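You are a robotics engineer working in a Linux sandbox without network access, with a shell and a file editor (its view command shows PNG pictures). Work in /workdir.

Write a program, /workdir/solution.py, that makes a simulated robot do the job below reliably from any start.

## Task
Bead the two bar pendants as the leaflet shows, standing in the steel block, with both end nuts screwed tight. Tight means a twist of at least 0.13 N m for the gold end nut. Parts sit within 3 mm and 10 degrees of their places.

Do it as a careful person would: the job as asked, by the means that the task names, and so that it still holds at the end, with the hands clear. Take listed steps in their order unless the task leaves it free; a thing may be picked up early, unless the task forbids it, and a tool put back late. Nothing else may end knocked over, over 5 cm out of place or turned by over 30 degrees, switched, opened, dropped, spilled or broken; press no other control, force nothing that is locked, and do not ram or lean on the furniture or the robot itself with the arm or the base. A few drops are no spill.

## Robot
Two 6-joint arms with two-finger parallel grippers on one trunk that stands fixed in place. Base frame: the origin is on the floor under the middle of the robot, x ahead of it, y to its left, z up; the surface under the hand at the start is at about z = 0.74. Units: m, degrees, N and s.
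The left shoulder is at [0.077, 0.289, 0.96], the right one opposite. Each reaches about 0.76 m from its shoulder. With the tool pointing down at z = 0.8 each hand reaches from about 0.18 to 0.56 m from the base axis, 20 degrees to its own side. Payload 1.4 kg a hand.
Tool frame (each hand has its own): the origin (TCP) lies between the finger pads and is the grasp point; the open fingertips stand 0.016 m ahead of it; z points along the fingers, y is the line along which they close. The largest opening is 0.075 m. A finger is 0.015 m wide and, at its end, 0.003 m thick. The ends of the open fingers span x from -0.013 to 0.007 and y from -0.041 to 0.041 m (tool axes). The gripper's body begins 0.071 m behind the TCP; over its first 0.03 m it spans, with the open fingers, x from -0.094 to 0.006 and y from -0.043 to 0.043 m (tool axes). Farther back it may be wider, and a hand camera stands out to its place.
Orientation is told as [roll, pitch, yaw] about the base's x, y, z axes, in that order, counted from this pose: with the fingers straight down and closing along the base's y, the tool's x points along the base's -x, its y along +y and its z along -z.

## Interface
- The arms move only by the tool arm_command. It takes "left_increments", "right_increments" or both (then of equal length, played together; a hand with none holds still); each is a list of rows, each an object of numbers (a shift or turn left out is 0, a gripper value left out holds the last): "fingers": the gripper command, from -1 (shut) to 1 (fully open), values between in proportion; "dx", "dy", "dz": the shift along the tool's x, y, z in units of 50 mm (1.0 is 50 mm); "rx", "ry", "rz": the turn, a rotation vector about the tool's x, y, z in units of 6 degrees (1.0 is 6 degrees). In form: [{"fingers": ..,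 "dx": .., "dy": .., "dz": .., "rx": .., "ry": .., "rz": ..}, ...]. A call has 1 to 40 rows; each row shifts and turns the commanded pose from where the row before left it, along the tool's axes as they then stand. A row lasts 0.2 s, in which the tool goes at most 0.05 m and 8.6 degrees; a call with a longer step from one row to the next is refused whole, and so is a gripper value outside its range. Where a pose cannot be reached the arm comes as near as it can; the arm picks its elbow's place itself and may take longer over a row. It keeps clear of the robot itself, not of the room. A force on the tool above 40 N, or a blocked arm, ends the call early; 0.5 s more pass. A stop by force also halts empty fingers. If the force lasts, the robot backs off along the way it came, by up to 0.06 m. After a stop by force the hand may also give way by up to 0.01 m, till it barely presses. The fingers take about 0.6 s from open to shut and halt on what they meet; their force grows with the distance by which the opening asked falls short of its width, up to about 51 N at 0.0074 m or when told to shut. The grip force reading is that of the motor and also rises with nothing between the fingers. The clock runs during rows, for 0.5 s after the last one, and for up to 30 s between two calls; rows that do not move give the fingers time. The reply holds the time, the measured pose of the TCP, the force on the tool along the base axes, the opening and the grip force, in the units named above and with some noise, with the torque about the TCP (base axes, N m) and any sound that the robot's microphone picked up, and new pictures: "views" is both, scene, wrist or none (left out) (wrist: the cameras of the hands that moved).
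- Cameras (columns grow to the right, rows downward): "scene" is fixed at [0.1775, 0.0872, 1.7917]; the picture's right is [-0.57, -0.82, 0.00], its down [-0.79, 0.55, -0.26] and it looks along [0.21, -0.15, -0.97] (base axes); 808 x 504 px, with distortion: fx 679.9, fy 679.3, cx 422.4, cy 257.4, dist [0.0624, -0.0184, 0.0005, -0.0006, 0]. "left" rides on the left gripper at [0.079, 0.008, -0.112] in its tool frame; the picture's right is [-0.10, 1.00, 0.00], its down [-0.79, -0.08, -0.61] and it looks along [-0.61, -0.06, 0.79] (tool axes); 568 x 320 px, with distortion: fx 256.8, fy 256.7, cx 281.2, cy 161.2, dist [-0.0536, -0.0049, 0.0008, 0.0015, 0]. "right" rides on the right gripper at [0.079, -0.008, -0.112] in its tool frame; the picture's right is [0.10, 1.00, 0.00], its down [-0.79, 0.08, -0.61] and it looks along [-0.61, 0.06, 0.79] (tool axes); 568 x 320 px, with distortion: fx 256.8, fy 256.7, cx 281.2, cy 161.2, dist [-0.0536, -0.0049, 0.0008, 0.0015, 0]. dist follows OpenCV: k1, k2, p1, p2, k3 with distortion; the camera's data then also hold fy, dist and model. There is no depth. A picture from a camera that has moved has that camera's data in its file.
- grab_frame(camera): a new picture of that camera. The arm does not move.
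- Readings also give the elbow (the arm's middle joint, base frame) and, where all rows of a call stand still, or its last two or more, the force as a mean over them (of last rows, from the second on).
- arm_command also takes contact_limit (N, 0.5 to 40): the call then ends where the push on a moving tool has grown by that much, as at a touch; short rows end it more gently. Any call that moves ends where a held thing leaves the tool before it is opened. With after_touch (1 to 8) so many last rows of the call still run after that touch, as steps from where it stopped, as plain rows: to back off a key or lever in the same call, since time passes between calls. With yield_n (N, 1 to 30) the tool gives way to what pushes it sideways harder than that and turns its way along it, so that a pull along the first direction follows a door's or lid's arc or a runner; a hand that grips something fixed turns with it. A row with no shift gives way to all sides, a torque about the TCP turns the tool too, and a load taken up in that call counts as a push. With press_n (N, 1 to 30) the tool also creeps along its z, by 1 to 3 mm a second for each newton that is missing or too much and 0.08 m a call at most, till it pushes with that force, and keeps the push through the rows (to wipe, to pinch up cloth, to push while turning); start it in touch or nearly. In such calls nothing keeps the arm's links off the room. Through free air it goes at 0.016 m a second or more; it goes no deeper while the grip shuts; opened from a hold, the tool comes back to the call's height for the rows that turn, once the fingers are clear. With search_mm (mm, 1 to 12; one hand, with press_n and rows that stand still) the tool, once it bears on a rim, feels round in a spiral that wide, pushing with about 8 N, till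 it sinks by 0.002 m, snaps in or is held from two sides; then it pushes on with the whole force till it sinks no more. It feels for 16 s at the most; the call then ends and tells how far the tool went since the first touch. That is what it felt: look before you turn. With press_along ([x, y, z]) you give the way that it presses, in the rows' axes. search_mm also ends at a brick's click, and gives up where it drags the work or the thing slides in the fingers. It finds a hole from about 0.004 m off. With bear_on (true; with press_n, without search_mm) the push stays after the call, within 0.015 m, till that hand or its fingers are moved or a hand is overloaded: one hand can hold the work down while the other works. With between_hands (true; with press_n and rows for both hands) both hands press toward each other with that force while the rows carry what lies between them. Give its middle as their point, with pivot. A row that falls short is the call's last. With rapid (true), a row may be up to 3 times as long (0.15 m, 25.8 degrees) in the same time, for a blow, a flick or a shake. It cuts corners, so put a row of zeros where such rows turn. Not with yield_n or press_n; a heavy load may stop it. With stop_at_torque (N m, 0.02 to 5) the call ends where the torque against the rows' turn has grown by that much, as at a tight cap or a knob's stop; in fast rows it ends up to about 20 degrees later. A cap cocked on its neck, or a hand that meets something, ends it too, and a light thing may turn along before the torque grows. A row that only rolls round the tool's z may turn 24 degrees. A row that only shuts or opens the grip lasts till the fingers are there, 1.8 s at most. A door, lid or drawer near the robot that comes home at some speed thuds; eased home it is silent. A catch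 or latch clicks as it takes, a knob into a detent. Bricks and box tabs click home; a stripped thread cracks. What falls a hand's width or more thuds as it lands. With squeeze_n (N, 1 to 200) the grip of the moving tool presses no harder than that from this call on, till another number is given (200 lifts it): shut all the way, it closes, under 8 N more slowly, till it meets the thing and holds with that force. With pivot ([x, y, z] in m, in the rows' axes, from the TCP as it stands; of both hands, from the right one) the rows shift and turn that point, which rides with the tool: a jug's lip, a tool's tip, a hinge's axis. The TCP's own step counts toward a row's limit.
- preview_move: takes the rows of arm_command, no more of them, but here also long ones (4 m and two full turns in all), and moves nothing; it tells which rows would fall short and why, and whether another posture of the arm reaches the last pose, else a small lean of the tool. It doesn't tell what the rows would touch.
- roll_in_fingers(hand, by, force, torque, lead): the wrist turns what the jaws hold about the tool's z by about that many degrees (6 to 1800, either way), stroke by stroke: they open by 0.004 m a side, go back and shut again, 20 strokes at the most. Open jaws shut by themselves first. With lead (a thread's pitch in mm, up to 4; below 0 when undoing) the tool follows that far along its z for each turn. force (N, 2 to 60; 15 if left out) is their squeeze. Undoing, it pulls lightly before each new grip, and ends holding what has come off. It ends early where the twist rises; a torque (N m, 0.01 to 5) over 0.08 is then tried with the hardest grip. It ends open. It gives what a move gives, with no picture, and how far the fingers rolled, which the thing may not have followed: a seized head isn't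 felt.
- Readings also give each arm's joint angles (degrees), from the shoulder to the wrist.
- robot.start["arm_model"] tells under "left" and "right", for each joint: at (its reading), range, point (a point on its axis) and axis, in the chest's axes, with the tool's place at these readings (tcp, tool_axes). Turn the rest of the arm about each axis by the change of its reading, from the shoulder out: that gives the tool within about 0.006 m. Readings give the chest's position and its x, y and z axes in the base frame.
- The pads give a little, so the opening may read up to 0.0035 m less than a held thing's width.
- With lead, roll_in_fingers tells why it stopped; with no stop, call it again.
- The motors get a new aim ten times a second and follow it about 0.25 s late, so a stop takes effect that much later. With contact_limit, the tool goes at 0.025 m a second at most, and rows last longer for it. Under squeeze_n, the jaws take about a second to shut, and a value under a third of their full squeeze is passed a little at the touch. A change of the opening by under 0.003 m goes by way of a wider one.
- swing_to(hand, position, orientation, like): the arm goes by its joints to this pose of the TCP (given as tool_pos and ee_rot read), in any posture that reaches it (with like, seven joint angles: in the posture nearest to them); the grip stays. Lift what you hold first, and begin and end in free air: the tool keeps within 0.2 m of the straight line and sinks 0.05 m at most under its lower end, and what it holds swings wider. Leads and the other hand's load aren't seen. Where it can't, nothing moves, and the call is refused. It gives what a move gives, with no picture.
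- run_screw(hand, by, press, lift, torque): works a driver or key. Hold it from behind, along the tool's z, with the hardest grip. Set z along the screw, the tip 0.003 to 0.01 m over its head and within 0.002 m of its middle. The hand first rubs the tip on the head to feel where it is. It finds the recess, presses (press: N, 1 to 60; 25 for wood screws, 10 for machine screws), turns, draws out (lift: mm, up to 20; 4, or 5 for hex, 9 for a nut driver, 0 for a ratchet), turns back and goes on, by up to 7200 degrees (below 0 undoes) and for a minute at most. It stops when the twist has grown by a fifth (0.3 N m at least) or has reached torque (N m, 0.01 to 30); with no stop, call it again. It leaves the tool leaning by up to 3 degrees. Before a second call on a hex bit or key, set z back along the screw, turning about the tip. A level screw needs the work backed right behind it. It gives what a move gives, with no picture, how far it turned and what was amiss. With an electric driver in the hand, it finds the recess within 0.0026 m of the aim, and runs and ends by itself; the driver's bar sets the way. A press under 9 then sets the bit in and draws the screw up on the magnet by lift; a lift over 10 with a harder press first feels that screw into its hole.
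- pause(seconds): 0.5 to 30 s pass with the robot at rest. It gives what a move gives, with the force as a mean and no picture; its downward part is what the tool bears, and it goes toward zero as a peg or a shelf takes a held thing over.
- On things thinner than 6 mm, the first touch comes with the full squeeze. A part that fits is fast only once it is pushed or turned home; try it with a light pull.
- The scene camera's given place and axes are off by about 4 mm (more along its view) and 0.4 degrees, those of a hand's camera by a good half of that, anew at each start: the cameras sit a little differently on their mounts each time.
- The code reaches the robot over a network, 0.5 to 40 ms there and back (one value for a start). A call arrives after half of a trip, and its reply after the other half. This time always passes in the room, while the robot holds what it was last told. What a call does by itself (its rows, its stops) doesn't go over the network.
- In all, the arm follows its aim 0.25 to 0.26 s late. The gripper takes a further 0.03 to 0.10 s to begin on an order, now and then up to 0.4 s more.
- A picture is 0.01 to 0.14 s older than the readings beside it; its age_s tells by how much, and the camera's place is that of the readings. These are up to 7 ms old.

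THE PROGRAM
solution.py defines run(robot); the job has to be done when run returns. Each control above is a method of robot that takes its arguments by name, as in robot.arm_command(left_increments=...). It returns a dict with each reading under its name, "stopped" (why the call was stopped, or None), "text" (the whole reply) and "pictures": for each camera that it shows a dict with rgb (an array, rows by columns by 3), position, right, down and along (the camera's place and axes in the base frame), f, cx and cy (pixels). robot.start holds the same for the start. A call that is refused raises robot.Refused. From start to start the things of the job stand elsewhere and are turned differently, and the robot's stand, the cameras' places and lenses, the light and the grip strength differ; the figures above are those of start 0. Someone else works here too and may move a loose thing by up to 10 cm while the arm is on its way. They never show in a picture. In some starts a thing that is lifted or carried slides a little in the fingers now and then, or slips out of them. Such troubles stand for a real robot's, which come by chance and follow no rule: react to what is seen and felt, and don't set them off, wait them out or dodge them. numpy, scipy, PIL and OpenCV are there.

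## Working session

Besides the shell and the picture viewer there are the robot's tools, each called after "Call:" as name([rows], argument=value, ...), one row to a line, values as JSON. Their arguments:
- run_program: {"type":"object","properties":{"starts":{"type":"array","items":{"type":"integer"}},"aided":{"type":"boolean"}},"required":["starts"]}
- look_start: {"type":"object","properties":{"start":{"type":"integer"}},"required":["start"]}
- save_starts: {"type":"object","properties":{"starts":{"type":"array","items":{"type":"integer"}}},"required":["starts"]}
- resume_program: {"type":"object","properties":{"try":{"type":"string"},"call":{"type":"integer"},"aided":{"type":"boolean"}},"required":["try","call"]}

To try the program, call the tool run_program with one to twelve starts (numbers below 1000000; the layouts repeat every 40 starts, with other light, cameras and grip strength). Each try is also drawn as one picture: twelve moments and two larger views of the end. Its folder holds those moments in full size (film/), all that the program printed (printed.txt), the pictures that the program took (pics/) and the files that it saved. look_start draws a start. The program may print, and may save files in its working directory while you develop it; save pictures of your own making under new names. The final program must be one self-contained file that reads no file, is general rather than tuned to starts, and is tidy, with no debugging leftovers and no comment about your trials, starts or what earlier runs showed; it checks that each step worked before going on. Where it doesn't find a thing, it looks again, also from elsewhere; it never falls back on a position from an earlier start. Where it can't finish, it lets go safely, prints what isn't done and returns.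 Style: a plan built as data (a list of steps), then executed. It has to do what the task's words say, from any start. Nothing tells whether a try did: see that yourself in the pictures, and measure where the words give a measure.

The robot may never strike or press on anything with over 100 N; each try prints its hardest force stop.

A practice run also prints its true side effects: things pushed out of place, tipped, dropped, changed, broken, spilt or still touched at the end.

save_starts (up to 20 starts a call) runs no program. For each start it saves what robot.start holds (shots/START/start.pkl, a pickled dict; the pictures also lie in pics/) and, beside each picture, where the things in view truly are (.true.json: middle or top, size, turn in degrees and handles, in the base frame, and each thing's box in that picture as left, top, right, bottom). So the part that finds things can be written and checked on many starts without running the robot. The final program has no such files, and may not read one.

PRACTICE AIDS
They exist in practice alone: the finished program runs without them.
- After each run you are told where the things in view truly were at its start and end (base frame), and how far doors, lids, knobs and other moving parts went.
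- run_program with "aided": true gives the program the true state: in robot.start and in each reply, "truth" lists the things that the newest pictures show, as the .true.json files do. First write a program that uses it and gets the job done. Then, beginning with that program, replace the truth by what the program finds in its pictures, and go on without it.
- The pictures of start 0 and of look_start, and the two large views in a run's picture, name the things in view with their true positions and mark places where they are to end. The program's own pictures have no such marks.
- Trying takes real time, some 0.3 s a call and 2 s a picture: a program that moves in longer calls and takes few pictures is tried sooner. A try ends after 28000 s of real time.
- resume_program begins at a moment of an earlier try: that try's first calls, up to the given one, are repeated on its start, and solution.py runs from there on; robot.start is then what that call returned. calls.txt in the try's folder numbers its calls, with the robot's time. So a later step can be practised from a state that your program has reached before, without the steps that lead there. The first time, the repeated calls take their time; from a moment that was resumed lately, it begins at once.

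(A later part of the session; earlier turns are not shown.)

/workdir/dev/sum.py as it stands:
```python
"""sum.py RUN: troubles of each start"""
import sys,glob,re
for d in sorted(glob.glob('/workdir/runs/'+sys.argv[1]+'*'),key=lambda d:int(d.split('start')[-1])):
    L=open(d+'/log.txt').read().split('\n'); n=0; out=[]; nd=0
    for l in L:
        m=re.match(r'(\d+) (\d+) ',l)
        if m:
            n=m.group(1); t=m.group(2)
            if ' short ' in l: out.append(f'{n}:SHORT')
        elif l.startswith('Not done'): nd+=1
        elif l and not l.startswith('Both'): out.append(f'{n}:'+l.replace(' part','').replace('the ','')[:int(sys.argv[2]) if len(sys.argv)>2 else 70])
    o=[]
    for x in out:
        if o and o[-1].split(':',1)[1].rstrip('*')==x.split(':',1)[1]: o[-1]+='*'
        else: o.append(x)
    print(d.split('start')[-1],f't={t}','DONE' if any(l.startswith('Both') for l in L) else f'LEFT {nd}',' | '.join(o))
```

Call:
run_program(starts=[329,340,376,380,362,364,367,371,375,385,387,391], aided=true)

```text
start 329: the program ran to its end; ended at 922 s after 484 calls; force stops 0; side effects: none; picture: runs/036_start329/film.png
truly, at the start (base frame, m): gold pendant bar middle [0.425, -0.27, 0.79], turned -90.0 degrees; red bead middle [0.244, 0.242, 0.746], turned 9.0 degrees; white bead middle [0.519, -0.016, 0.746], turned 40.0 degrees; black bead middle [0.284, -0.012, 0.756], turned 148.0 degrees; white bead middle [0.24, -0.172, 0.746], turned -10.0 degrees; gold pendant bar middle [0.425, -0.33, 0.79], turned -90.0 degrees; green bead middle [0.444, 0.262, 0.746], turned 10.0 degrees; blue bead middle [0.447, 0.003, 0.756], turned -150.0 degrees; yellow bead middle [0.284, 0.258, 0.746], turned -83.0 degrees; blue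 bead middle [0.285, -0.166, 0.756], turned 147.0 degrees; gold end nut middle [0.335, -0.27, 0.758], turned -90.0 degrees; gold end nut middle [0.468, -0.407, 0.758], turned -39.0 degrees; purple bead middle [0.32, 0.122, 0.756], turned -90.0 degrees; pink bead middle [0.375, 0.17, 0.756], turned -90.0 degrees; steel beading block middle [0.385, -0.1, 0.763], turned -90.0 degrees; grey beading board middle [0.375, -0.1, 0.752], turned -90.0 degrees
truly, at the end (base frame, m): gold pendant bar middle [0.385, -0.065, 0.802], turned -95.0 degrees; red bead middle [0.385, -0.065, 0.791], turned -48.0 degrees; white bead middle [0.385, -0.065, 0.802], turned 16.0 degrees; black bead middle [0.385, -0.065, 0.814], turned 151.0 degrees; white bead middle [0.385, -0.065, 0.826], turned 13.0 degrees; gold pendant bar middle [0.385, -0.135, 0.802], turned -95.0 degrees; green bead middle [0.384, -0.135, 0.791], turned -44.0 degrees; blue bead middle [0.384, -0.135, 0.802], turned -164.0 degrees; yellow bead middle [0.385, -0.135, 0.814], turned -82.0 degrees; blue bead middle [0.385, -0.135, 0.826], turned 145.0 degrees; gold end nut middle [0.385, -0.065, 0.84], turned -93.0 degrees; gold end nut middle [0.385, -0.135, 0.84], turned -63.0 degrees; purple bead middle [0.32, 0.122, 0.756], turned -90.0 degrees; yellow polishing cloth middle [0.54, 0.427, 0.757]; steel beading block middle [0.385, -0.1, 0.763], turned -90.0 degrees; grey beading board middle [0.375, -0.1, 0.752], turned -90.0 degrees
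calls 484 pictures 93

start 340: the program ran to its end; ended at 1191 s after 546 calls; force stops 0; side effects: none; picture: runs/036_start340/film.png
truly, at the start (base frame, m): gold pendant bar middle [0.425, -0.12, 0.79], turned -90.0 degrees; red bead middle [0.317, -0.023, 0.756], turned -1.0 degrees; white bead middle [0.542, 0.116, 0.747], turned 88.0 degrees; black bead middle [0.222, 0.281, 0.746], turned 127.0 degrees; white bead middle [0.276, 0.294, 0.756], turned 31.0 degrees; gold pendant bar middle [0.425, -0.18, 0.79], turned -90.0 degrees; green bead middle [0.467, 0.26, 0.756], turned -147.0 degrees; blue bead middle [0.342, -0.086, 0.756], turned 129.0 degrees; yellow bead middle [0.211, -0.109, 0.746], turned -108.0 degrees; blue bead middle [0.244, -0.046, 0.746], turned -12.0 degrees; gold end nut middle [0.484, -0.097, 0.758], turned -22.0 degrees; gold end nut middle [0.424, -0.28, 0.747], turned -10.0 degrees; purple bead middle [0.32, 0.272, 0.756], turned -90.0 degrees; pink bead middle [0.375, 0.32, 0.756], turned -90.0 degrees; steel beading block middle [0.385, 0.05, 0.763], turned -90.0 degrees; grey beading board middle [0.375, 0.05, 0.752], turned -90.0 degrees
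truly, at the end (base frame, m): gold pendant bar middle [0.385, 0.085, 0.802], turned -95.0 degrees; red bead middle [0.385, 0.085, 0.791], turned -21.0 degrees; white bead middle [0.385, 0.085, 0.826], turned 25.0 degrees; black bead middle [0.385, 0.085, 0.814], turned 50.0 degrees; white bead middle [0.385, 0.085, 0.802], turned 50.0 degrees; gold pendant bar middle [0.385, 0.015, 0.802], turned -95.0 degrees; green bead middle [0.385, 0.015, 0.791], turned 161.0 degrees; blue bead middle [0.385, 0.015, 0.826], turned 141.0 degrees; yellow bead middle [0.385, 0.015, 0.814], turned -77.0 degrees; blue bead middle [0.385, 0.015, 0.802], turned -64.0 degrees; gold end nut middle [0.385, 0.085, 0.84], turned -49.0 degrees; gold end nut middle [0.385, 0.015, 0.84], turned -92.0 degrees; purple bead middle [0.32, 0.272, 0.756], turned -90.0 degrees; pink bead middle [0.375, 0.32, 0.756], turned -90.0 degrees; teal display cloth middle [0.555, -0.485, 0.766]; yellow polishing cloth middle [0.54, 0.577, 0.757]
calls 546 pictures 153

start 376: the program ran to its end; ended at 1149 s after 556 calls; force stops 0; side effects: none; picture: runs/036_start376/film.png
truly, at the start (base frame, m): gold pendant bar middle [0.375, -0.27, 0.79], turned -90.0 degrees; red bead middle [0.192, -0.049, 0.746], turned -145.0 degrees; white bead middle [0.243, -0.034, 0.756], turned 63.0 degrees; white bead middle [0.278, -0.239, 0.756], turned -13.0 degrees; gold pendant bar middle [0.375, -0.33, 0.79], turned -90.0 degrees; green bead middle [0.411, 0.084, 0.756], turned 6.0 degrees; blue bead middle [0.498, 0.012, 0.746], turned -95.0 degrees; yellow bead middle [0.432, 0.05, 0.756], turned 2.0 degrees; blue bead middle [0.198, -0.189, 0.746], turned 81.0 degrees; gold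 end nut middle [0.346, -0.192, 0.758], turned -31.0 degrees; gold end nut middle [0.338, -0.418, 0.746], turned -180.0 degrees; purple bead middle [0.27, 0.122, 0.756], turned -90.0 degrees; steel beading block middle [0.335, -0.1, 0.763], turned -90.0 degrees; pink bead middle [0.325, 0.17, 0.756], turned -90.0 degrees; grey beading board middle [0.325, -0.1, 0.752], turned -90.0 degrees; leaflet middle [0.637, -0.129, 0.873], turned -88.0 degrees
truly, at the end (base frame, m): gold pendant bar middle [0.335, -0.065, 0.802], turned -92.0 degrees; red bead middle [0.335, -0.065, 0.791], turned -144.0 degrees; white bead middle [0.335, -0.065, 0.802], turned 5.0 degrees; black bead middle [0.335, -0.065, 0.814], turned 32.0 degrees; white bead middle [0.335, -0.065, 0.826], turned 6.0 degrees; gold pendant bar middle [0.335, -0.135, 0.802], turned -95.0 degrees; green bead middle [0.335, -0.135, 0.791], turned -12.0 degrees; blue bead middle [0.335, -0.135, 0.802], turned -105.0 degrees; yellow bead middle [0.335, -0.135, 0.814], turned -30.0 degrees; blue bead middle [0.335, -0.135, 0.826], turned 82.0 degrees; gold end nut middle [0.335, -0.065, 0.84], turned -107.0 degrees; gold end nut middle [0.335, -0.135, 0.84], turned -53.0 degrees; pink bead middle [0.325, 0.17, 0.756], turned -90.0 degrees; yellow polishing cloth middle [0.49, 0.427, 0.757]; purple bead middle [0.27, 0.122, 0.756], turned -90.0 degrees; steel beading block middle [0.335, -0.1, 0.763], turned -90.0 degrees
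calls 556 pictures 138

start 380: the program ran to its end; ended at 1228 s after 551 calls; force stops 0; side effects: none; picture: runs/036_start380/film.png
truly, at the start (base frame, m): gold pendant bar middle [0.425, -0.12, 0.79], turned -90.0 degrees; red bead middle [0.317, -0.023, 0.756], turned -1.0 degrees; white bead middle [0.542, 0.116, 0.747], turned 88.0 degrees; black bead middle [0.222, 0.281, 0.746], turned 127.0 degrees; white bead middle [0.276, 0.294, 0.756], turned 31.0 degrees; gold pendant bar middle [0.425, -0.18, 0.79], turned -90.0 degrees; green bead middle [0.467, 0.26, 0.756], turned -147.0 degrees; blue bead middle [0.342, -0.086, 0.756], turned 129.0 degrees; yellow bead middle [0.211, -0.109, 0.746], turned -108.0 degrees; blue bead middle [0.244, -0.046, 0.746], turned -12.0 degrees; gold end nut middle [0.484, -0.097, 0.758], turned -22.0 degrees; gold end nut middle [0.424, -0.28, 0.747], turned -10.0 degrees; purple bead middle [0.32, 0.272, 0.756], turned -90.0 degrees; steel beading block middle [0.385, 0.05, 0.763], turned -90.0 degrees; pink bead middle [0.375, 0.32, 0.756], turned -90.0 degrees; grey beading board middle [0.375, 0.05, 0.752], turned -90.0 degrees
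truly, at the end (base frame, m): gold pendant bar middle [0.385, 0.085, 0.802], turned -93.0 degrees; red bead middle [0.385, 0.084, 0.791], turned 5.0 degrees; white bead middle [0.385, 0.085, 0.826], turned 27.0 degrees; black bead middle [0.385, 0.085, 0.814], turned 54.0 degrees; white bead middle [0.385, 0.084, 0.802], turned 50.0 degrees; gold pendant bar middle [0.385, 0.015, 0.802], turned -95.0 degrees; green bead middle [0.384, 0.015, 0.791], turned 162.0 degrees; blue bead middle [0.384, 0.015, 0.826], turned 143.0 degrees; yellow bead middle [0.384, 0.015, 0.814], turned -75.0 degrees; blue bead middle [0.384, 0.015, 0.802], turned -76.0 degrees; gold end nut middle [0.385, 0.085, 0.84], turned -47.0 degrees; gold end nut middle [0.385, 0.015, 0.84], turned -102.0 degrees; purple bead middle [0.32, 0.272, 0.756], turned -90.0 degrees; pink bead middle [0.375, 0.32, 0.756], turned -90.0 degrees; teal display cloth middle [0.555, -0.485, 0.766]; yellow polishing cloth middle [0.54, 0.577, 0.757]
calls 551 pictures 156

start 362: the program ran to its end; ended at 1057 s after 523 calls; force stops 0; side effects: none; picture: runs/036_start362/film.png
truly, at the start (base frame, m): gold pendant bar middle [0.425, -0.17, 0.79], turned -90.0 degrees; red bead middle [0.222, 0.21, 0.746], turned 48.0 degrees; white bead middle [0.465, 0.211, 0.756], turned 78.0 degrees; black bead middle [0.48, 0.259, 0.756], turned -34.0 degrees; white bead middle [0.535, -0.05, 0.746], turned 58.0 degrees; gold pendant bar middle [0.425, -0.23, 0.79], turned -90.0 degrees; green bead middle [0.41, 0.3, 0.756], turned 91.0 degrees; blue bead middle [0.224, 0.008, 0.746], turned 118.0 degrees; yellow bead middle [0.22, 0.109, 0.746], turned -153.0 degrees; blue bead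 middle [0.506, 0.09, 0.746], turned 83.0 degrees; gold end nut middle [0.377, -0.091, 0.758], turned -172.0 degrees; gold end nut middle [0.387, -0.307, 0.758], turned 113.0 degrees; purple bead middle [0.32, 0.222, 0.756], turned -90.0 degrees; pink bead middle [0.375, 0.27, 0.756], turned -90.0 degrees; steel beading block middle [0.385, 0.0, 0.763], turned -90.0 degrees; grey beading board middle [0.375, 0.0, 0.752], turned -90.0 degrees
truly, at the end (base frame, m): gold pendant bar middle [0.385, 0.035, 0.802], turned -95.0 degrees; red bead middle [0.385, 0.035, 0.791], turned 32.0 degrees; white bead middle [0.385, 0.035, 0.802], turned 20.0 degrees; black bead middle [0.385, 0.035, 0.814], turned -77.0 degrees; white bead middle [0.385, 0.035, 0.826], turned 68.0 degrees; gold pendant bar middle [0.385, -0.035, 0.802], turned -95.0 degrees; green bead middle [0.384, -0.035, 0.791], turned 42.0 degrees; blue bead middle [0.384, -0.035, 0.826], turned 82.0 degrees; yellow bead middle [0.384, -0.035, 0.814], turned -162.0 degrees; blue bead middle [0.384, -0.035, 0.802], turned 66.0 degrees; gold end nut middle [0.385, 0.035, 0.84], turned 136.0 degrees; gold end nut middle [0.385, -0.035, 0.84], turned 84.0 degrees; pink bead middle [0.375, 0.27, 0.756], turned -90.0 degrees; purple bead middle [0.32, 0.222, 0.756], turned -90.0 degrees; yellow polishing cloth middle [0.54, 0.527, 0.757]; teal display cloth middle [0.555, -0.535, 0.766]
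calls 523 pictures 138

start 364: the program ran to its end; ended at 883 s after 424 calls; force stops 0; side effects: none; picture: runs/036_start364/film.png
truly, at the start (base frame, m): gold pendant bar middle [0.425, -0.22, 0.79], turned -90.0 degrees; red bead middle [0.427, 0.338, 0.746], turned 95.0 degrees; white bead middle [0.449, -0.022, 0.756], turned 78.0 degrees; black bead middle [0.519, 0.067, 0.746], turned -164.0 degrees; white bead middle [0.218, 0.091, 0.746], turned -100.0 degrees; gold pendant bar middle [0.425, -0.28, 0.79], turned -90.0 degrees; green bead middle [0.289, 0.008, 0.756], turned -96.0 degrees; blue bead middle [0.222, 0.054, 0.746], turned -15.0 degrees; yellow bead middle [0.45, -0.189, 0.756], turned 47.0 degrees; blue bead middle [0.422, 0.126, 0.756], turned 100.0 degrees; gold end nut middle [0.364, -0.142, 0.758], turned 106.0 degrees; gold end nut middle [0.373, -0.347, 0.758], turned 90.0 degrees; steel beading block middle [0.385, -0.05, 0.763], turned -90.0 degrees; grey beading board middle [0.375, -0.05, 0.752], turned -90.0 degrees; purple bead middle [0.32, 0.172, 0.756], turned -90.0 degrees; pink bead middle [0.375, 0.22, 0.756], turned -90.0 degrees
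truly, at the end (base frame, m): gold pendant bar middle [0.385, -0.015, 0.802], turned -95.0 degrees; red bead middle [0.385, -0.015, 0.791], turned 35.0 degrees; white bead middle [0.385, -0.015, 0.826], turned 43.0 degrees; black bead middle [0.385, -0.016, 0.814], turned 178.0 degrees; white bead middle [0.385, -0.015, 0.802], turned -121.0 degrees; gold pendant bar middle [0.385, -0.085, 0.802], turned -95.0 degrees; green bead middle [0.384, -0.085, 0.791], turned -101.0 degrees; blue bead middle [0.385, -0.085, 0.826], turned -30.0 degrees; yellow bead middle [0.385, -0.085, 0.814], turned 48.0 degrees; blue bead middle [0.385, -0.085, 0.802], turned 76.0 degrees; gold end nut middle [0.385, -0.015, 0.84], turned 45.0 degrees; gold end nut middle [0.385, -0.085, 0.84], turned 83.0 degrees; pink bead middle [0.375, 0.22, 0.756], turned -90.0 degrees; purple bead middle [0.32, 0.172, 0.756], turned -90.0 degrees; yellow polishing cloth middle [0.54, 0.477, 0.757]
calls 424 pictures 105

start 367: the program ran to its end; ended at 974 s after 485 calls; force stops 0; side effects: none; picture: runs/036_start367/film.png
truly, at the start (base frame, m): gold pendant bar middle [0.425, -0.27, 0.79], turned -90.0 degrees; red bead middle [0.444, -0.213, 0.756], turned -80.0 degrees; white bead middle [0.388, 0.08, 0.756], turned -134.0 degrees; black bead middle [0.452, -0.04, 0.756], turned -94.0 degrees; white bead middle [0.366, 0.248, 0.746], turned -107.0 degrees; gold pendant bar middle [0.425, -0.33, 0.79], turned -90.0 degrees; green bead middle [0.433, -0.008, 0.756], turned -165.0 degrees; blue bead middle [0.239, 0.04, 0.747], turned 67.0 degrees; yellow bead middle [0.517, 0.183, 0.746], turned -148.0 degrees; blue bead middle [0.463, 0.172, 0.756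], turned -4.0 degrees; gold end nut middle [0.355, -0.21, 0.758], turned 138.0 degrees; gold end nut middle [0.402, -0.397, 0.758], turned -131.0 degrees; steel beading block middle [0.385, -0.1, 0.763], turned -90.0 degrees; grey beading board middle [0.375, -0.1, 0.752], turned -90.0 degrees; yellow polishing cloth middle [0.54, 0.427, 0.757]; pink bead middle [0.375, 0.17, 0.756], turned -90.0 degrees
truly, at the end (base frame, m): gold pendant bar middle [0.385, -0.065, 0.802], turned -95.0 degrees; red bead middle [0.385, -0.065, 0.791], turned -74.0 degrees; white bead middle [0.385, -0.065, 0.826], turned -144.0 degrees; black bead middle [0.385, -0.065, 0.814], turned -102.0 degrees; white bead middle [0.385, -0.065, 0.802], turned -146.0 degrees; gold pendant bar middle [0.384, -0.135, 0.802], turned -95.0 degrees; green bead middle [0.384, -0.135, 0.791], turned -161.0 degrees; blue bead middle [0.385, -0.135, 0.826], turned -137.0 degrees; yellow bead middle [0.385, -0.135, 0.814], turned 126.0 degrees; blue bead middle [0.385, -0.135, 0.802], turned -53.0 degrees; gold end nut middle [0.385, -0.065, 0.84], turned 124.0 degrees; gold end nut middle [0.384, -0.135, 0.84], turned -164.0 degrees; pink bead middle [0.375, 0.17, 0.756], turned -90.0 degrees; purple bead middle [0.32, 0.122, 0.756], turned -90.0 degrees; yellow polishing cloth middle [0.54, 0.427, 0.757]; steel beading block middle [0.385, -0.1, 0.763], turned -90.0 degrees
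calls 485 pictures 109

start 371: the program ran to its end; ended at 1103 s after 565 calls; force stops 0; side effects: none; picture: runs/036_start371/film.png
truly, at the start (base frame, m): gold pendant bar middle [0.475, -0.27, 0.79], turned -90.0 degrees; red bead middle [0.275, -0.03, 0.746], turned -136.0 degrees; white bead middle [0.508, 0.075, 0.756], turned 131.0 degrees; black bead middle [0.366, -0.095, 0.756], turned 32.0 degrees; white bead middle [0.512, 0.022, 0.756], turned 73.0 degrees; gold pendant bar middle [0.475, -0.33, 0.79], turned -90.0 degrees; green bead middle [0.523, 0.139, 0.756], turned -61.0 degrees; blue bead middle [0.346, -0.034, 0.756], turned -125.0 degrees; yellow bead middle [0.489, -0.109, 0.756], turned 88.0 degrees; blue bead middle [0.488, 0.267, 0.746], turned 139.0 degrees; gold end nut middle [0.41, -0.21, 0.758], turned 90.0 degrees; gold end nut middle [0.413, -0.43, 0.747], turned 146.0 degrees; purple bead middle [0.37, 0.122, 0.756], turned -90.0 degrees; pink bead middle [0.425, 0.17, 0.756], turned -90.0 degrees; steel beading block middle [0.435, -0.1, 0.763], turned -90.0 degrees; grey beading board middle [0.425, -0.1, 0.752], turned -90.0 degrees
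truly, at the end (base frame, m): gold pendant bar middle [0.435, -0.065, 0.802], turned -95.0 degrees; red bead middle [0.435, -0.065, 0.791], turned -166.0 degrees; white bead middle [0.435, -0.065, 0.802], turned 105.0 degrees; black bead middle [0.435, -0.065, 0.814], turned 15.0 degrees; white bead middle [0.435, -0.065, 0.826], turned 59.0 degrees; gold pendant bar middle [0.435, -0.135, 0.802], turned -95.0 degrees; green bead middle [0.435, -0.135, 0.791], turned -94.0 degrees; blue bead middle [0.435, -0.135, 0.826], turned -137.0 degrees; yellow bead middle [0.435, -0.135, 0.814], turned 106.0 degrees; blue bead middle [0.434, -0.135, 0.802], turned 86.0 degrees; gold end nut middle [0.435, -0.065, 0.84], turned 63.0 degrees; gold end nut middle [0.435, -0.135, 0.84], turned -83.0 degrees; pink bead middle [0.425, 0.17, 0.756], turned -90.0 degrees; purple bead middle [0.37, 0.122, 0.756], turned -90.0 degrees; yellow polishing cloth middle [0.59, 0.427, 0.757]
calls 565 pictures 127

start 375: the program ran to its end; ended at 1236 s after 699 calls; force stops 0; side effects: none; picture: runs/036_start375/film.png
truly, at the start (base frame, m): gold pendant bar middle [0.525, -0.22, 0.79], turned -90.0 degrees; red bead middle [0.333, 0.233, 0.746], turned 6.0 degrees; white bead middle [0.336, 0.038, 0.746], turned -143.0 degrees; black bead middle [0.453, 0.142, 0.756], turned -80.0 degrees; white bead middle [0.577, -0.074, 0.756], turned 108.0 degrees; gold pendant bar middle [0.525, -0.28, 0.79], turned -90.0 degrees; green bead middle [0.521, 0.053, 0.756], turned -26.0 degrees; blue bead middle [0.379, -0.002, 0.756], turned 33.0 degrees; yellow bead middle [0.52, 0.135, 0.756], turned 29.0 degrees; blue bead middle [0.598, 0.021, 0.746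], turned -117.0 degrees; gold end nut middle [0.51, -0.144, 0.758], turned 93.0 degrees; gold end nut middle [0.597, -0.333, 0.746], turned 88.0 degrees; purple bead middle [0.42, 0.172, 0.756], turned -90.0 degrees; pink bead middle [0.475, 0.22, 0.756], turned -90.0 degrees; steel beading block middle [0.485, -0.05, 0.763], turned -90.0 degrees; grey beading board middle [0.475, -0.05, 0.752], turned -90.0 degrees
truly, at the end (base frame, m): gold pendant bar middle [0.485, -0.015, 0.802], turned -95.0 degrees; red bead middle [0.485, -0.015, 0.791], turned -17.0 degrees; white bead middle [0.485, -0.015, 0.802], turned -139.0 degrees; black bead middle [0.485, -0.015, 0.814], turned -102.0 degrees; white bead middle [0.485, -0.015, 0.826], turned 98.0 degrees; gold pendant bar middle [0.485, -0.085, 0.802], turned -95.0 degrees; green bead middle [0.485, -0.085, 0.791], turned -43.0 degrees; blue bead middle [0.485, -0.085, 0.802], turned 2.0 degrees; yellow bead middle [0.485, -0.085, 0.814], turned -1.0 degrees; blue bead middle [0.485, -0.085, 0.826], turned -150.0 degrees; gold end nut middle [0.485, -0.015, 0.84], turned 60.0 degrees; gold end nut middle [0.485, -0.085, 0.84], turned 5.0 degrees; purple bead middle [0.42, 0.172, 0.756], turned -90.0 degrees; pink bead middle [0.475, 0.22, 0.756], turned -90.0 degrees
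calls 699 pictures 143

start 385: the program ran to its end; ended at 1054 s after 535 calls; force stops 0; side effects: none; picture: runs/036_start385/film.png
truly, at the start (base frame, m): gold pendant bar middle [0.475, -0.17, 0.79], turned -90.0 degrees; red bead middle [0.316, 0.185, 0.756], turned -174.0 degrees; white bead middle [0.598, -0.098, 0.746], turned -109.0 degrees; black bead middle [0.381, 0.01, 0.756], turned 103.0 degrees; white bead middle [0.593, 0.001, 0.746], turned 50.0 degrees; gold pendant bar middle [0.475, -0.23, 0.79], turned -90.0 degrees; green bead middle [0.418, 0.117, 0.756], turned 128.0 degrees; blue bead middle [0.571, 0.065, 0.746], turned 144.0 degrees; yellow bead middle [0.319, 0.063, 0.756], turned 42.0 degrees; blue bead middle [0.37, -0.028, 0.756], turned -74.0 degrees; gold end nut middle [0.47, -0.112, 0.758], turned -56.0 degrees; gold end nut middle [0.545, -0.291, 0.746], turned -73.0 degrees; purple bead middle [0.37, 0.222, 0.756], turned -90.0 degrees; steel beading block middle [0.435, 0.0, 0.763], turned -90.0 degrees; pink bead middle [0.425, 0.27, 0.756], turned -90.0 degrees; grey beading board middle [0.425, 0.0, 0.752], turned -90.0 degrees
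truly, at the end (base frame, m): gold pendant bar middle [0.435, 0.035, 0.802], turned -95.0 degrees; red bead middle [0.435, 0.035, 0.791], turned 161.0 degrees; white bead middle [0.435, 0.035, 0.826], turned -87.0 degrees; black bead middle [0.435, 0.035, 0.814], turned 74.0 degrees; white bead middle [0.435, 0.035, 0.802], turned 58.0 degrees; gold pendant bar middle [0.435, -0.035, 0.802], turned -95.0 degrees; green bead middle [0.434, -0.034, 0.791], turned 105.0 degrees; blue bead middle [0.435, -0.035, 0.802], turned 125.0 degrees; yellow bead middle [0.434, -0.035, 0.814], turned 39.0 degrees; blue bead middle [0.435, -0.035, 0.826], turned -59.0 degrees; gold end nut middle [0.435, 0.035, 0.84], turned -97.0 degrees; gold end nut middle [0.435, -0.035, 0.84], turned -169.0 degrees; pink bead middle [0.425, 0.27, 0.756], turned -90.0 degrees; purple bead middle [0.37, 0.222, 0.756], turned -90.0 degrees
calls 535 pictures 123

start 387: the program ran to its end; ended at 1207 s after 600 calls; force stops 0; side effects: none; picture: runs/036_start387/film.png
truly, at the start (base frame, m): gold pendant bar middle [0.425, -0.27, 0.79], turned -90.0 degrees; red bead middle [0.458, -0.162, 0.756], turned -100.0 degrees; white bead middle [0.281, -0.203, 0.756], turned -16.0 degrees; black bead middle [0.533, 0.14, 0.746], turned -102.0 degrees; white bead middle [0.456, 0.036, 0.756], turned -79.0 degrees; gold pendant bar middle [0.425, -0.33, 0.79], turned -90.0 degrees; green bead middle [0.235, -0.006, 0.746], turned -97.0 degrees; blue bead middle [0.236, 0.194, 0.747], turned -60.0 degrees; yellow bead middle [0.468, -0.033, 0.756], turned -130.0 degrees; blue bead middle [0.497, -0.103, 0.747], turned 95.0 degrees; gold end nut middle [0.387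, -0.205, 0.758], turned 45.0 degrees; gold end nut middle [0.482, -0.398, 0.758], turned 150.0 degrees; steel beading block middle [0.385, -0.1, 0.763], turned -90.0 degrees; grey beading board middle [0.375, -0.1, 0.752], turned -90.0 degrees; purple bead middle [0.32, 0.122, 0.756], turned -90.0 degrees; pink bead middle [0.375, 0.17, 0.756], turned -90.0 degrees
truly, at the end (base frame, m): gold pendant bar middle [0.385, -0.065, 0.802], turned -95.0 degrees; red bead middle [0.384, -0.065, 0.791], turned -78.0 degrees; white bead middle [0.385, -0.065, 0.826], turned 11.0 degrees; black bead middle [0.384, -0.065, 0.814], turned -157.0 degrees; white bead middle [0.384, -0.065, 0.802], turned -78.0 degrees; gold pendant bar middle [0.385, -0.135, 0.802], turned -95.0 degrees; green bead middle [0.384, -0.135, 0.791], turned -164.0 degrees; blue bead middle [0.384, -0.135, 0.802], turned -92.0 degrees; yellow bead middle [0.384, -0.135, 0.814], turned -145.0 degrees; blue bead middle [0.384, -0.135, 0.826], turned 92.0 degrees; gold end nut middle [0.385, -0.065, 0.84], turned 15.0 degrees; gold end nut middle [0.385, -0.135, 0.84], turned 122.0 degrees; pink bead middle [0.375, 0.17, 0.756], turned -90.0 degrees; purple bead middle [0.32, 0.122, 0.756], turned -90.0 degrees; yellow polishing cloth middle [0.54, 0.427, 0.757]; steel beading block middle [0.385, -0.1, 0.763], turned -90.0 degrees
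calls 600 pictures 144

start 391: the program ran to its end; ended at 1048 s after 524 calls; force stops 0; side effects: none; picture: runs/036_start391/film.png
truly, at the start (base frame, m): gold pendant bar middle [0.475, -0.12, 0.79], turned -90.0 degrees; red bead middle [0.379, 0.079, 0.756], turned -112.0 degrees; white bead middle [0.521, -0.001, 0.756], turned -90.0 degrees; black bead middle [0.615, 0.275, 0.746], turned 77.0 degrees; white bead middle [0.56, 0.275, 0.746], turned -6.0 degrees; gold pendant bar middle [0.475, -0.18, 0.79], turned -90.0 degrees; green bead middle [0.497, 0.067, 0.756], turned 13.0 degrees; blue bead middle [0.415, 0.236, 0.756], turned 102.0 degrees; yellow bead middle [0.33, 0.341, 0.756], turned -91.0 degrees; blue bead middle [0.509, 0.187, 0.756], turned 77.0 degrees; gold end nut middle [0.55, -0.112, 0.746], turned -114.0 degrees; gold end nut middle [0.408, -0.209, 0.758], turned -141.0 degrees; steel beading block middle [0.435, 0.05, 0.763], turned -90.0 degrees; grey beading board middle [0.425, 0.05, 0.752], turned -90.0 degrees; purple bead middle [0.37, 0.272, 0.756], turned -90.0 degrees; pink bead middle [0.425, 0.32, 0.756], turned -90.0 degrees
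truly, at the end (base frame, m): gold pendant bar middle [0.435, 0.085, 0.802], turned -95.0 degrees; red bead middle [0.435, 0.085, 0.791], turned -87.0 degrees; white bead middle [0.435, 0.085, 0.826], turned -77.0 degrees; black bead middle [0.435, 0.085, 0.814], turned 41.0 degrees; white bead middle [0.435, 0.085, 0.802], turned -42.0 degrees; gold pendant bar middle [0.435, 0.015, 0.802], turned -95.0 degrees; green bead middle [0.435, 0.015, 0.791], turned 20.0 degrees; blue bead middle [0.435, 0.015, 0.802], turned 98.0 degrees; yellow bead middle [0.435, 0.015, 0.814], turned -132.0 degrees; blue bead middle [0.435, 0.015, 0.826], turned 51.0 degrees; gold end nut middle [0.435, 0.015, 0.84], turned -35.0 degrees; gold end nut middle [0.435, 0.085, 0.84], turned -149.0 degrees; purple bead middle [0.37, 0.272, 0.756], turned -90.0 degrees; pink bead middle [0.425, 0.32, 0.756], turned -90.0 degrees
calls 524 pictures 114
```

```bash
cd /workdir; python3 dev/sum.py 036; grep -h pulled runs/036_*/log.txt | awk '{print $NF}' | sort -n | tr '\n' ' '; grep -l "EXCEPTION\|!!!!" runs/036*/log.txt; cp -r src tmp/src_036; cat dev/nuts.py | head -20
```

```text
329 t=914 DONE 
340 t=1181 DONE 62:string red (left): red is not where it was seen
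362 t=1048 DONE 116:string white (left): white is not where it was seen | 240:string white (left): no white was found
364 t=874 DONE 
367 t=966 DONE 
371 t=1094 DONE 92:string green (right): green is not where it was seen
375 t=1226 DONE 279:string white (left): no white was found
376 t=1141 DONE 129:string white (left): white bead went down beside bar
380 t=1218 DONE 228:string white (left): white could not be brought into reach
385 t=1044 DONE 360:cap nut (right): no nut was found
387 t=1198 DONE 183:string blue (right): fingertips did not meet surface
391 t=1038 DONE 
0.2 0.201 0.201 0.202 0.204 0.206 0.206 0.207 0.209 0.212 0.214 0.217 0.219 0.219 0.223 0.226 0.227 0.232 0.232 0.235 0.239 0.243 0.247 0.283 """nuts.py RUN: each stroke: wrist lag, moment, true turn of the nut"""
exec(open('/workdir/dev/lib.py').read())
import re
for d in sorted(glob.glob('/workdir/runs/'+sys.argv[1]+'*')):
    T=pickle.load(open(d+'/tape.pkl','rb'))
    for l in open(d+'/log.txt'):
        w=l.split()
        if '===== tighten' in l: side=w[5]; _print('\n'+d[-3:],w[0],side,end=': ')
        if ' squeeze ' in l: _print('| S%s %sN'%(w[3],w[4]),end=' ')
        if ' pulled ' in l: _print('=',w[3],end=' ')
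        if ' turned ' in l:
            n=int(w[0]); lag=float(re.findall(r'\[(.*?)\]',l)[0].split()[5])
            def nut(n):
                c=[x for x in T[n][2].get('truth') or [] if 'nut' in x['name'] and x['centre'][2]>.83]
                b=[x for x in T[n][2].get('truth') or [] if 'block' in x['name']]
                if not c: return None
                return max(c,key=lambda x:x['centre'][1]*SIGN[side])
            a,b=nut(n-1),nut(n)
            _print('%.1f'%-lag+('(%d)'%((a['yaw']-b['yaw']+90)%360-90) if a and b else ''),end=' ')
```

```bash
cd /workdir; cat dev/lg.sh; sh dev/lg.sh 036_start380 120 290 "look|line up|lower|colour" 190 | head -120
```

```text
#!/bin/bash
# lg.sh RUN_startN from to [exclude regex]
awk -v a=$2 -v b=$3 '($1+0>=a && $1+0<=b)' /workdir/runs/$1/log.txt | grep -v -E "${4:-line up|colour|look }" | cut -c1-${5:-150}
120 224 seen at -0.9
120 224 sighted blue [-0.39  0.18  0.  ] 0.83 [235.39 -41.52 746.  ]
120 224 off [ 0.91 -0.68  0.74]
121 226 shut 13.6
122 228 hold [-0.71  0.13 13.72] [-0.93  0.12  0.36] 0.8
123 232 hold [-0.48  0.13 13.63] [ 0.23  0.   -0.09] 0.96
123 232 rod [0.34 0.19 0.  ] 0.64
123 232   over [-0.45  2.86 14.3 ]
129 238     down [-0.27 -1.19 -5.39] [-0.06  0.71 -0.1   0.18  0.07 -0.02]
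130 240 through [0.24 0.48 0.  ] 0.55 0.55
133 244 on bar blue [-0.12 -0.33  0.  ] 1.07
133 244 ===== string black left 0
133 244 grip black [213.05 285.27 746.  ] right [105.  38.] [ 1.72  0.   13.38] False
134 249 sighted black [ 1.27 -0.65  0.  ] 0.97 [214.32 284.62 746.  ]
138 254 touch 0.3
139 255 seen at -0.6
139 255 sighted black [-0.45  0.6   0.  ] 0.62 [213.87 285.21 746.  ]
139 255 off [ 1.02 -0.48  0.37]
140 257 shut 13.2
141 259 hold [ 0.03  0.   14.7 ] [-0.99  0.    0.77] 0.57
141 259 put down [311.94  84.39 756.  ] [57. 38.] 0
142 264 hold [-0.17  0.25 14.86] [-0.2   0.25  0.15] 0.47
145 267 landed [-0.95 -0.84 -0.79] 0.48440237769742234
147 269 grip black [310.99  83.56 756.  ] right [75. 21.] [ 1.    0.   13.07] True
148 273 sighted black [-1.9  -0.51  0.  ] 0.99 [309.09  83.05 756.  ]
152 278 touch 1.0
153 279 seen at -0.7
153 279 sighted black [0.41 0.13 0.  ] 0.8 [309.5   83.18 756.  ]
153 279 off [ 1.37 -2.17  0.64]
154 281 shut 14.3
155 282 hold [-1.24  0.25 13.92] [-1.05  0.25  0.4 ] 0.97
156 286 hold [-1.13  0.25 13.87] [ 0.12  0.   -0.04] 0.99
156 286 rod [-0.2   0.37  0.  ] 0.67
156 286   over [-0.05  0.12 14.33]
163 293     down [-0.64 -1.68 -6.32] [ 0.01  0.98 -0.02  0.01  0.01  0.04]
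164 295 through [-0.14 -0.21  0.  ] 0.65 0.65
167 298 on bar black [-0.3  -0.43  0.  ] 0.9
167 298 ===== string yellow right 0
167 298 grip yellow [ 202.05 -104.23  746.  ] right [15. -7.] [-0.34  0.   12.15] False
168 304 sighted yellow [ 0.39 -0.24  0.  ] 1.01 [ 202.44 -104.47  746.  ]
171 308 touch 1.1
172 309 seen at -0.9
172 309 sighted yellow [ 0.02 -0.4   0.  ] 0.04 [ 202.46 -104.87  746.  ]
172 309 off [2.36 0.69 0.62]
173 310 shut 13.7
174 312 hold [-2.87  0.25 11.85] [-0.12  0.25 -0.02] 0.83
174 312 put down [396.41 -56.07 756.03] [36. -7.] 0
175 317 hold [-3.12  0.13 11.82] [-0.25 -0.12 -0.03] 0.92
178 320 landed [-3.42 -3.18 -0.96] 0.7540457463125657
180 322 grip yellow [392.99 -59.24 756.  ] right [30. 21.] [ 1.    0.   13.07] True
181 326 sighted yellow [-1.64  1.46  0.  ] 1.17 [391.35 -57.78 756.  ]
185 330 touch 0.9
186 331 seen at -0.9
186 331 sighted yellow [ 0. -0.  0.] 1.12 [391.35 -57.78 756.  ]
186 331 off [0.59 0.2  0.8 ]
187 333 shut 13.1
188 335 hold [-1.    0.25 13.8 ] [-1.4   0.25  0.53] 0.84
189 338 hold [-1.    0.25 13.8 ] [ 0.  0. -0.] 0.94
189 338 rod [ 0.09 -0.08  0.  ] 0.71
189 338   over [-0.74  0.47 14.92]
194 343     down [-1.51 -0.95 -5.84] [-0.03  0.65 -0.1   0.11 -0.09 -0.04]
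195 345 through [-0.17 -0.2   0.  ] 0.58 0.58
198 349 on bar yellow [-0.13 -0.34  0.  ] 1.07
198 349 ===== string white left 0
198 349 grip white [534.05 120.27 746.  ] left [-0. 21.] [ 1.    0.   13.07] True
201 359 sighted white [ 1.26 -0.19  0.  ] 0.55 [535.31 120.08 746.  ]
201 359 resting 1.84 2.08
204 375 sighted white [-0.59 -0.97  0.  ] 0.58 [534.72 119.11 746.  ]
204 375 inspected white 4 1.93 2.17 90 [1. 0. 0.] 0.0
204 375 grip white [534.71 120.58 747.4 ] left [-0. 21.] [ 1.    0.   11.57] False
205 381 sighted white [-0.38 -0.23  0.  ] 0.67 [534.34 120.34 747.4 ]
209 386 touch -0.2
210 387 seen at 0.5
210 387 sighted white [0.04 0.75 0.  ] 0.61 [534.37 121.09 747.4 ]
210 387 off [-0.2   1.43 -0.24]
211 389 shut 13.0
212 391 hold [ 1.28 -0.   11.46] [ 0.12  0.   -0.04] 0.67
212 391 put down [394.31 250.87 757.4 ] [-68.  21.] 90
213 398 hold [ 1.51 -0.   11.37] [ 0.23  0.   -0.09] 0.67
215 400 landed [-4.05  0.44 -0.25] 89.66038356694708
217 402 grip white [390.27 251.31 757.39] left [-68.  45.] [ 1.98  0.   11.27] False
218 406 sighted white [-0.57  1.24  0.  ] 0.58 [389.7  252.55 757.39]
221 420 sighted white [ 0.25 -0.08  0.  ] 0.68 [389.94 252.47 757.39]
221 420 inspected white 4 1.86 2.35 90 [-0.26  0.97  0.  ] 0.07220173887520791
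221 420 grip white [388.54 255.44 757.39] left [-75.  45.] [ 1.98  0.   11.27] False
222 426 sighted white [-1.3   9.24  0.  ] 0.51 [387.24 264.68 757.39]
222 426 grip white [387.24 264.68 757.39] left [-75.  45.] [ 1.98  0.   11.27] False
223 429 sighted white [  1.58 -11.32   0.  ] 0.48 [388.82 253.36 757.39]
223 429 grip white [388.82 253.36 757.39] left [-75.  45.] [ 1.98  0.   11.27] False
224 432 sighted white [-1.05 10.4   0.  ] 0.54 [387.77 263.77 757.39]
224 432 grip white [387.77 263.77 757.39] left [-75.  45.] [ 1.98  0.   11.27] False
225 435 sighted white [  1.31 -10.63   0.  ] 0.58 [389.08 253.13 757.39]
225 435 grip white [389.08 253.13 757.39] left [-75.  45.] [ 1.98  0.   11.27] False
226 438 sighted white [-1.42 11.47  0.  ] 0.55 [387.66 264.6  757.39]
226 438 grip white [387.66 264.6  757.39] left [-75.  45.] [ 1.98  0.   11.27] False
227 441 sighted white [  1.55 -11.59   0.  ] 0.54 [389.22 253.02 757.39]
227 441 grip white [389.22 253.02 757.39] left [-75.  45.] [ 1.98  0.   11.27] False
228 444 sighted white [-1.92 11.71  0.  ] 0.54 [387.29 264.72 757.39]
228 444 ===== string white left 1
247 486 bars 0.13 0.11
247 486 survey blue:0.98/4.8 pink:0.71/4.9 purple:0.67/4.6 nut:0.60/4.0 nut:0.52/3.0 white:0.43/2.2
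247 486 parts blue[334. -82.] pink[366. 323.] purple[311. 274.] nut[476. -93.] nut[ 417. -275.] white[391. 251.]
247 486 grip white [390.55 251.27 756.  ] left [-15.  21.] [ 1.    0.   13.07] True
250 499 sighted white [-0.24  1.    0.  ] 0.45 [390.31 252.27 756.  ]
250 499 resting 1.84 2.19
253 513 sighted white [ 0.6  -1.21  0.  ] 0.54 [390.91 251.07 756.  ]
253 513 inspected white 4 1.76 2.4 90 [-0.26  0.97  0.  ] 0.0
253 513 grip white [389.53 252.62 757.39] left [-75.  45.] [ 1.98  0.   11.27] False
254 520 sighted white [-2.02 11.44  0.  ] 0.49 [387.51 264.07 757.39]
254 520 grip white [387.51 264.07 757.39] left [-75.  45.] [ 1.98  0.   11.27] False
255 523 sighted white [-0.12  1.05  0.  ] 0.53 [387.39 265.11 757.39]
258 527 touch 0.7
259 528 seen at -0.3
259 528 sighted white [  1.97 -12.37   0.  ] 0.45 [389.36 252.75 757.39]
259 528 off [12.4  -1.46  0.25]
262 532 touch 0.6
263 534 seen at -0.3
263 534 sighted white [-0.41  2.47  0.  ] 0.54 [388.95 255.22 757.39]
263 534 off [-2.41 -0.73  0.26]
264 535 shut 13.0
```

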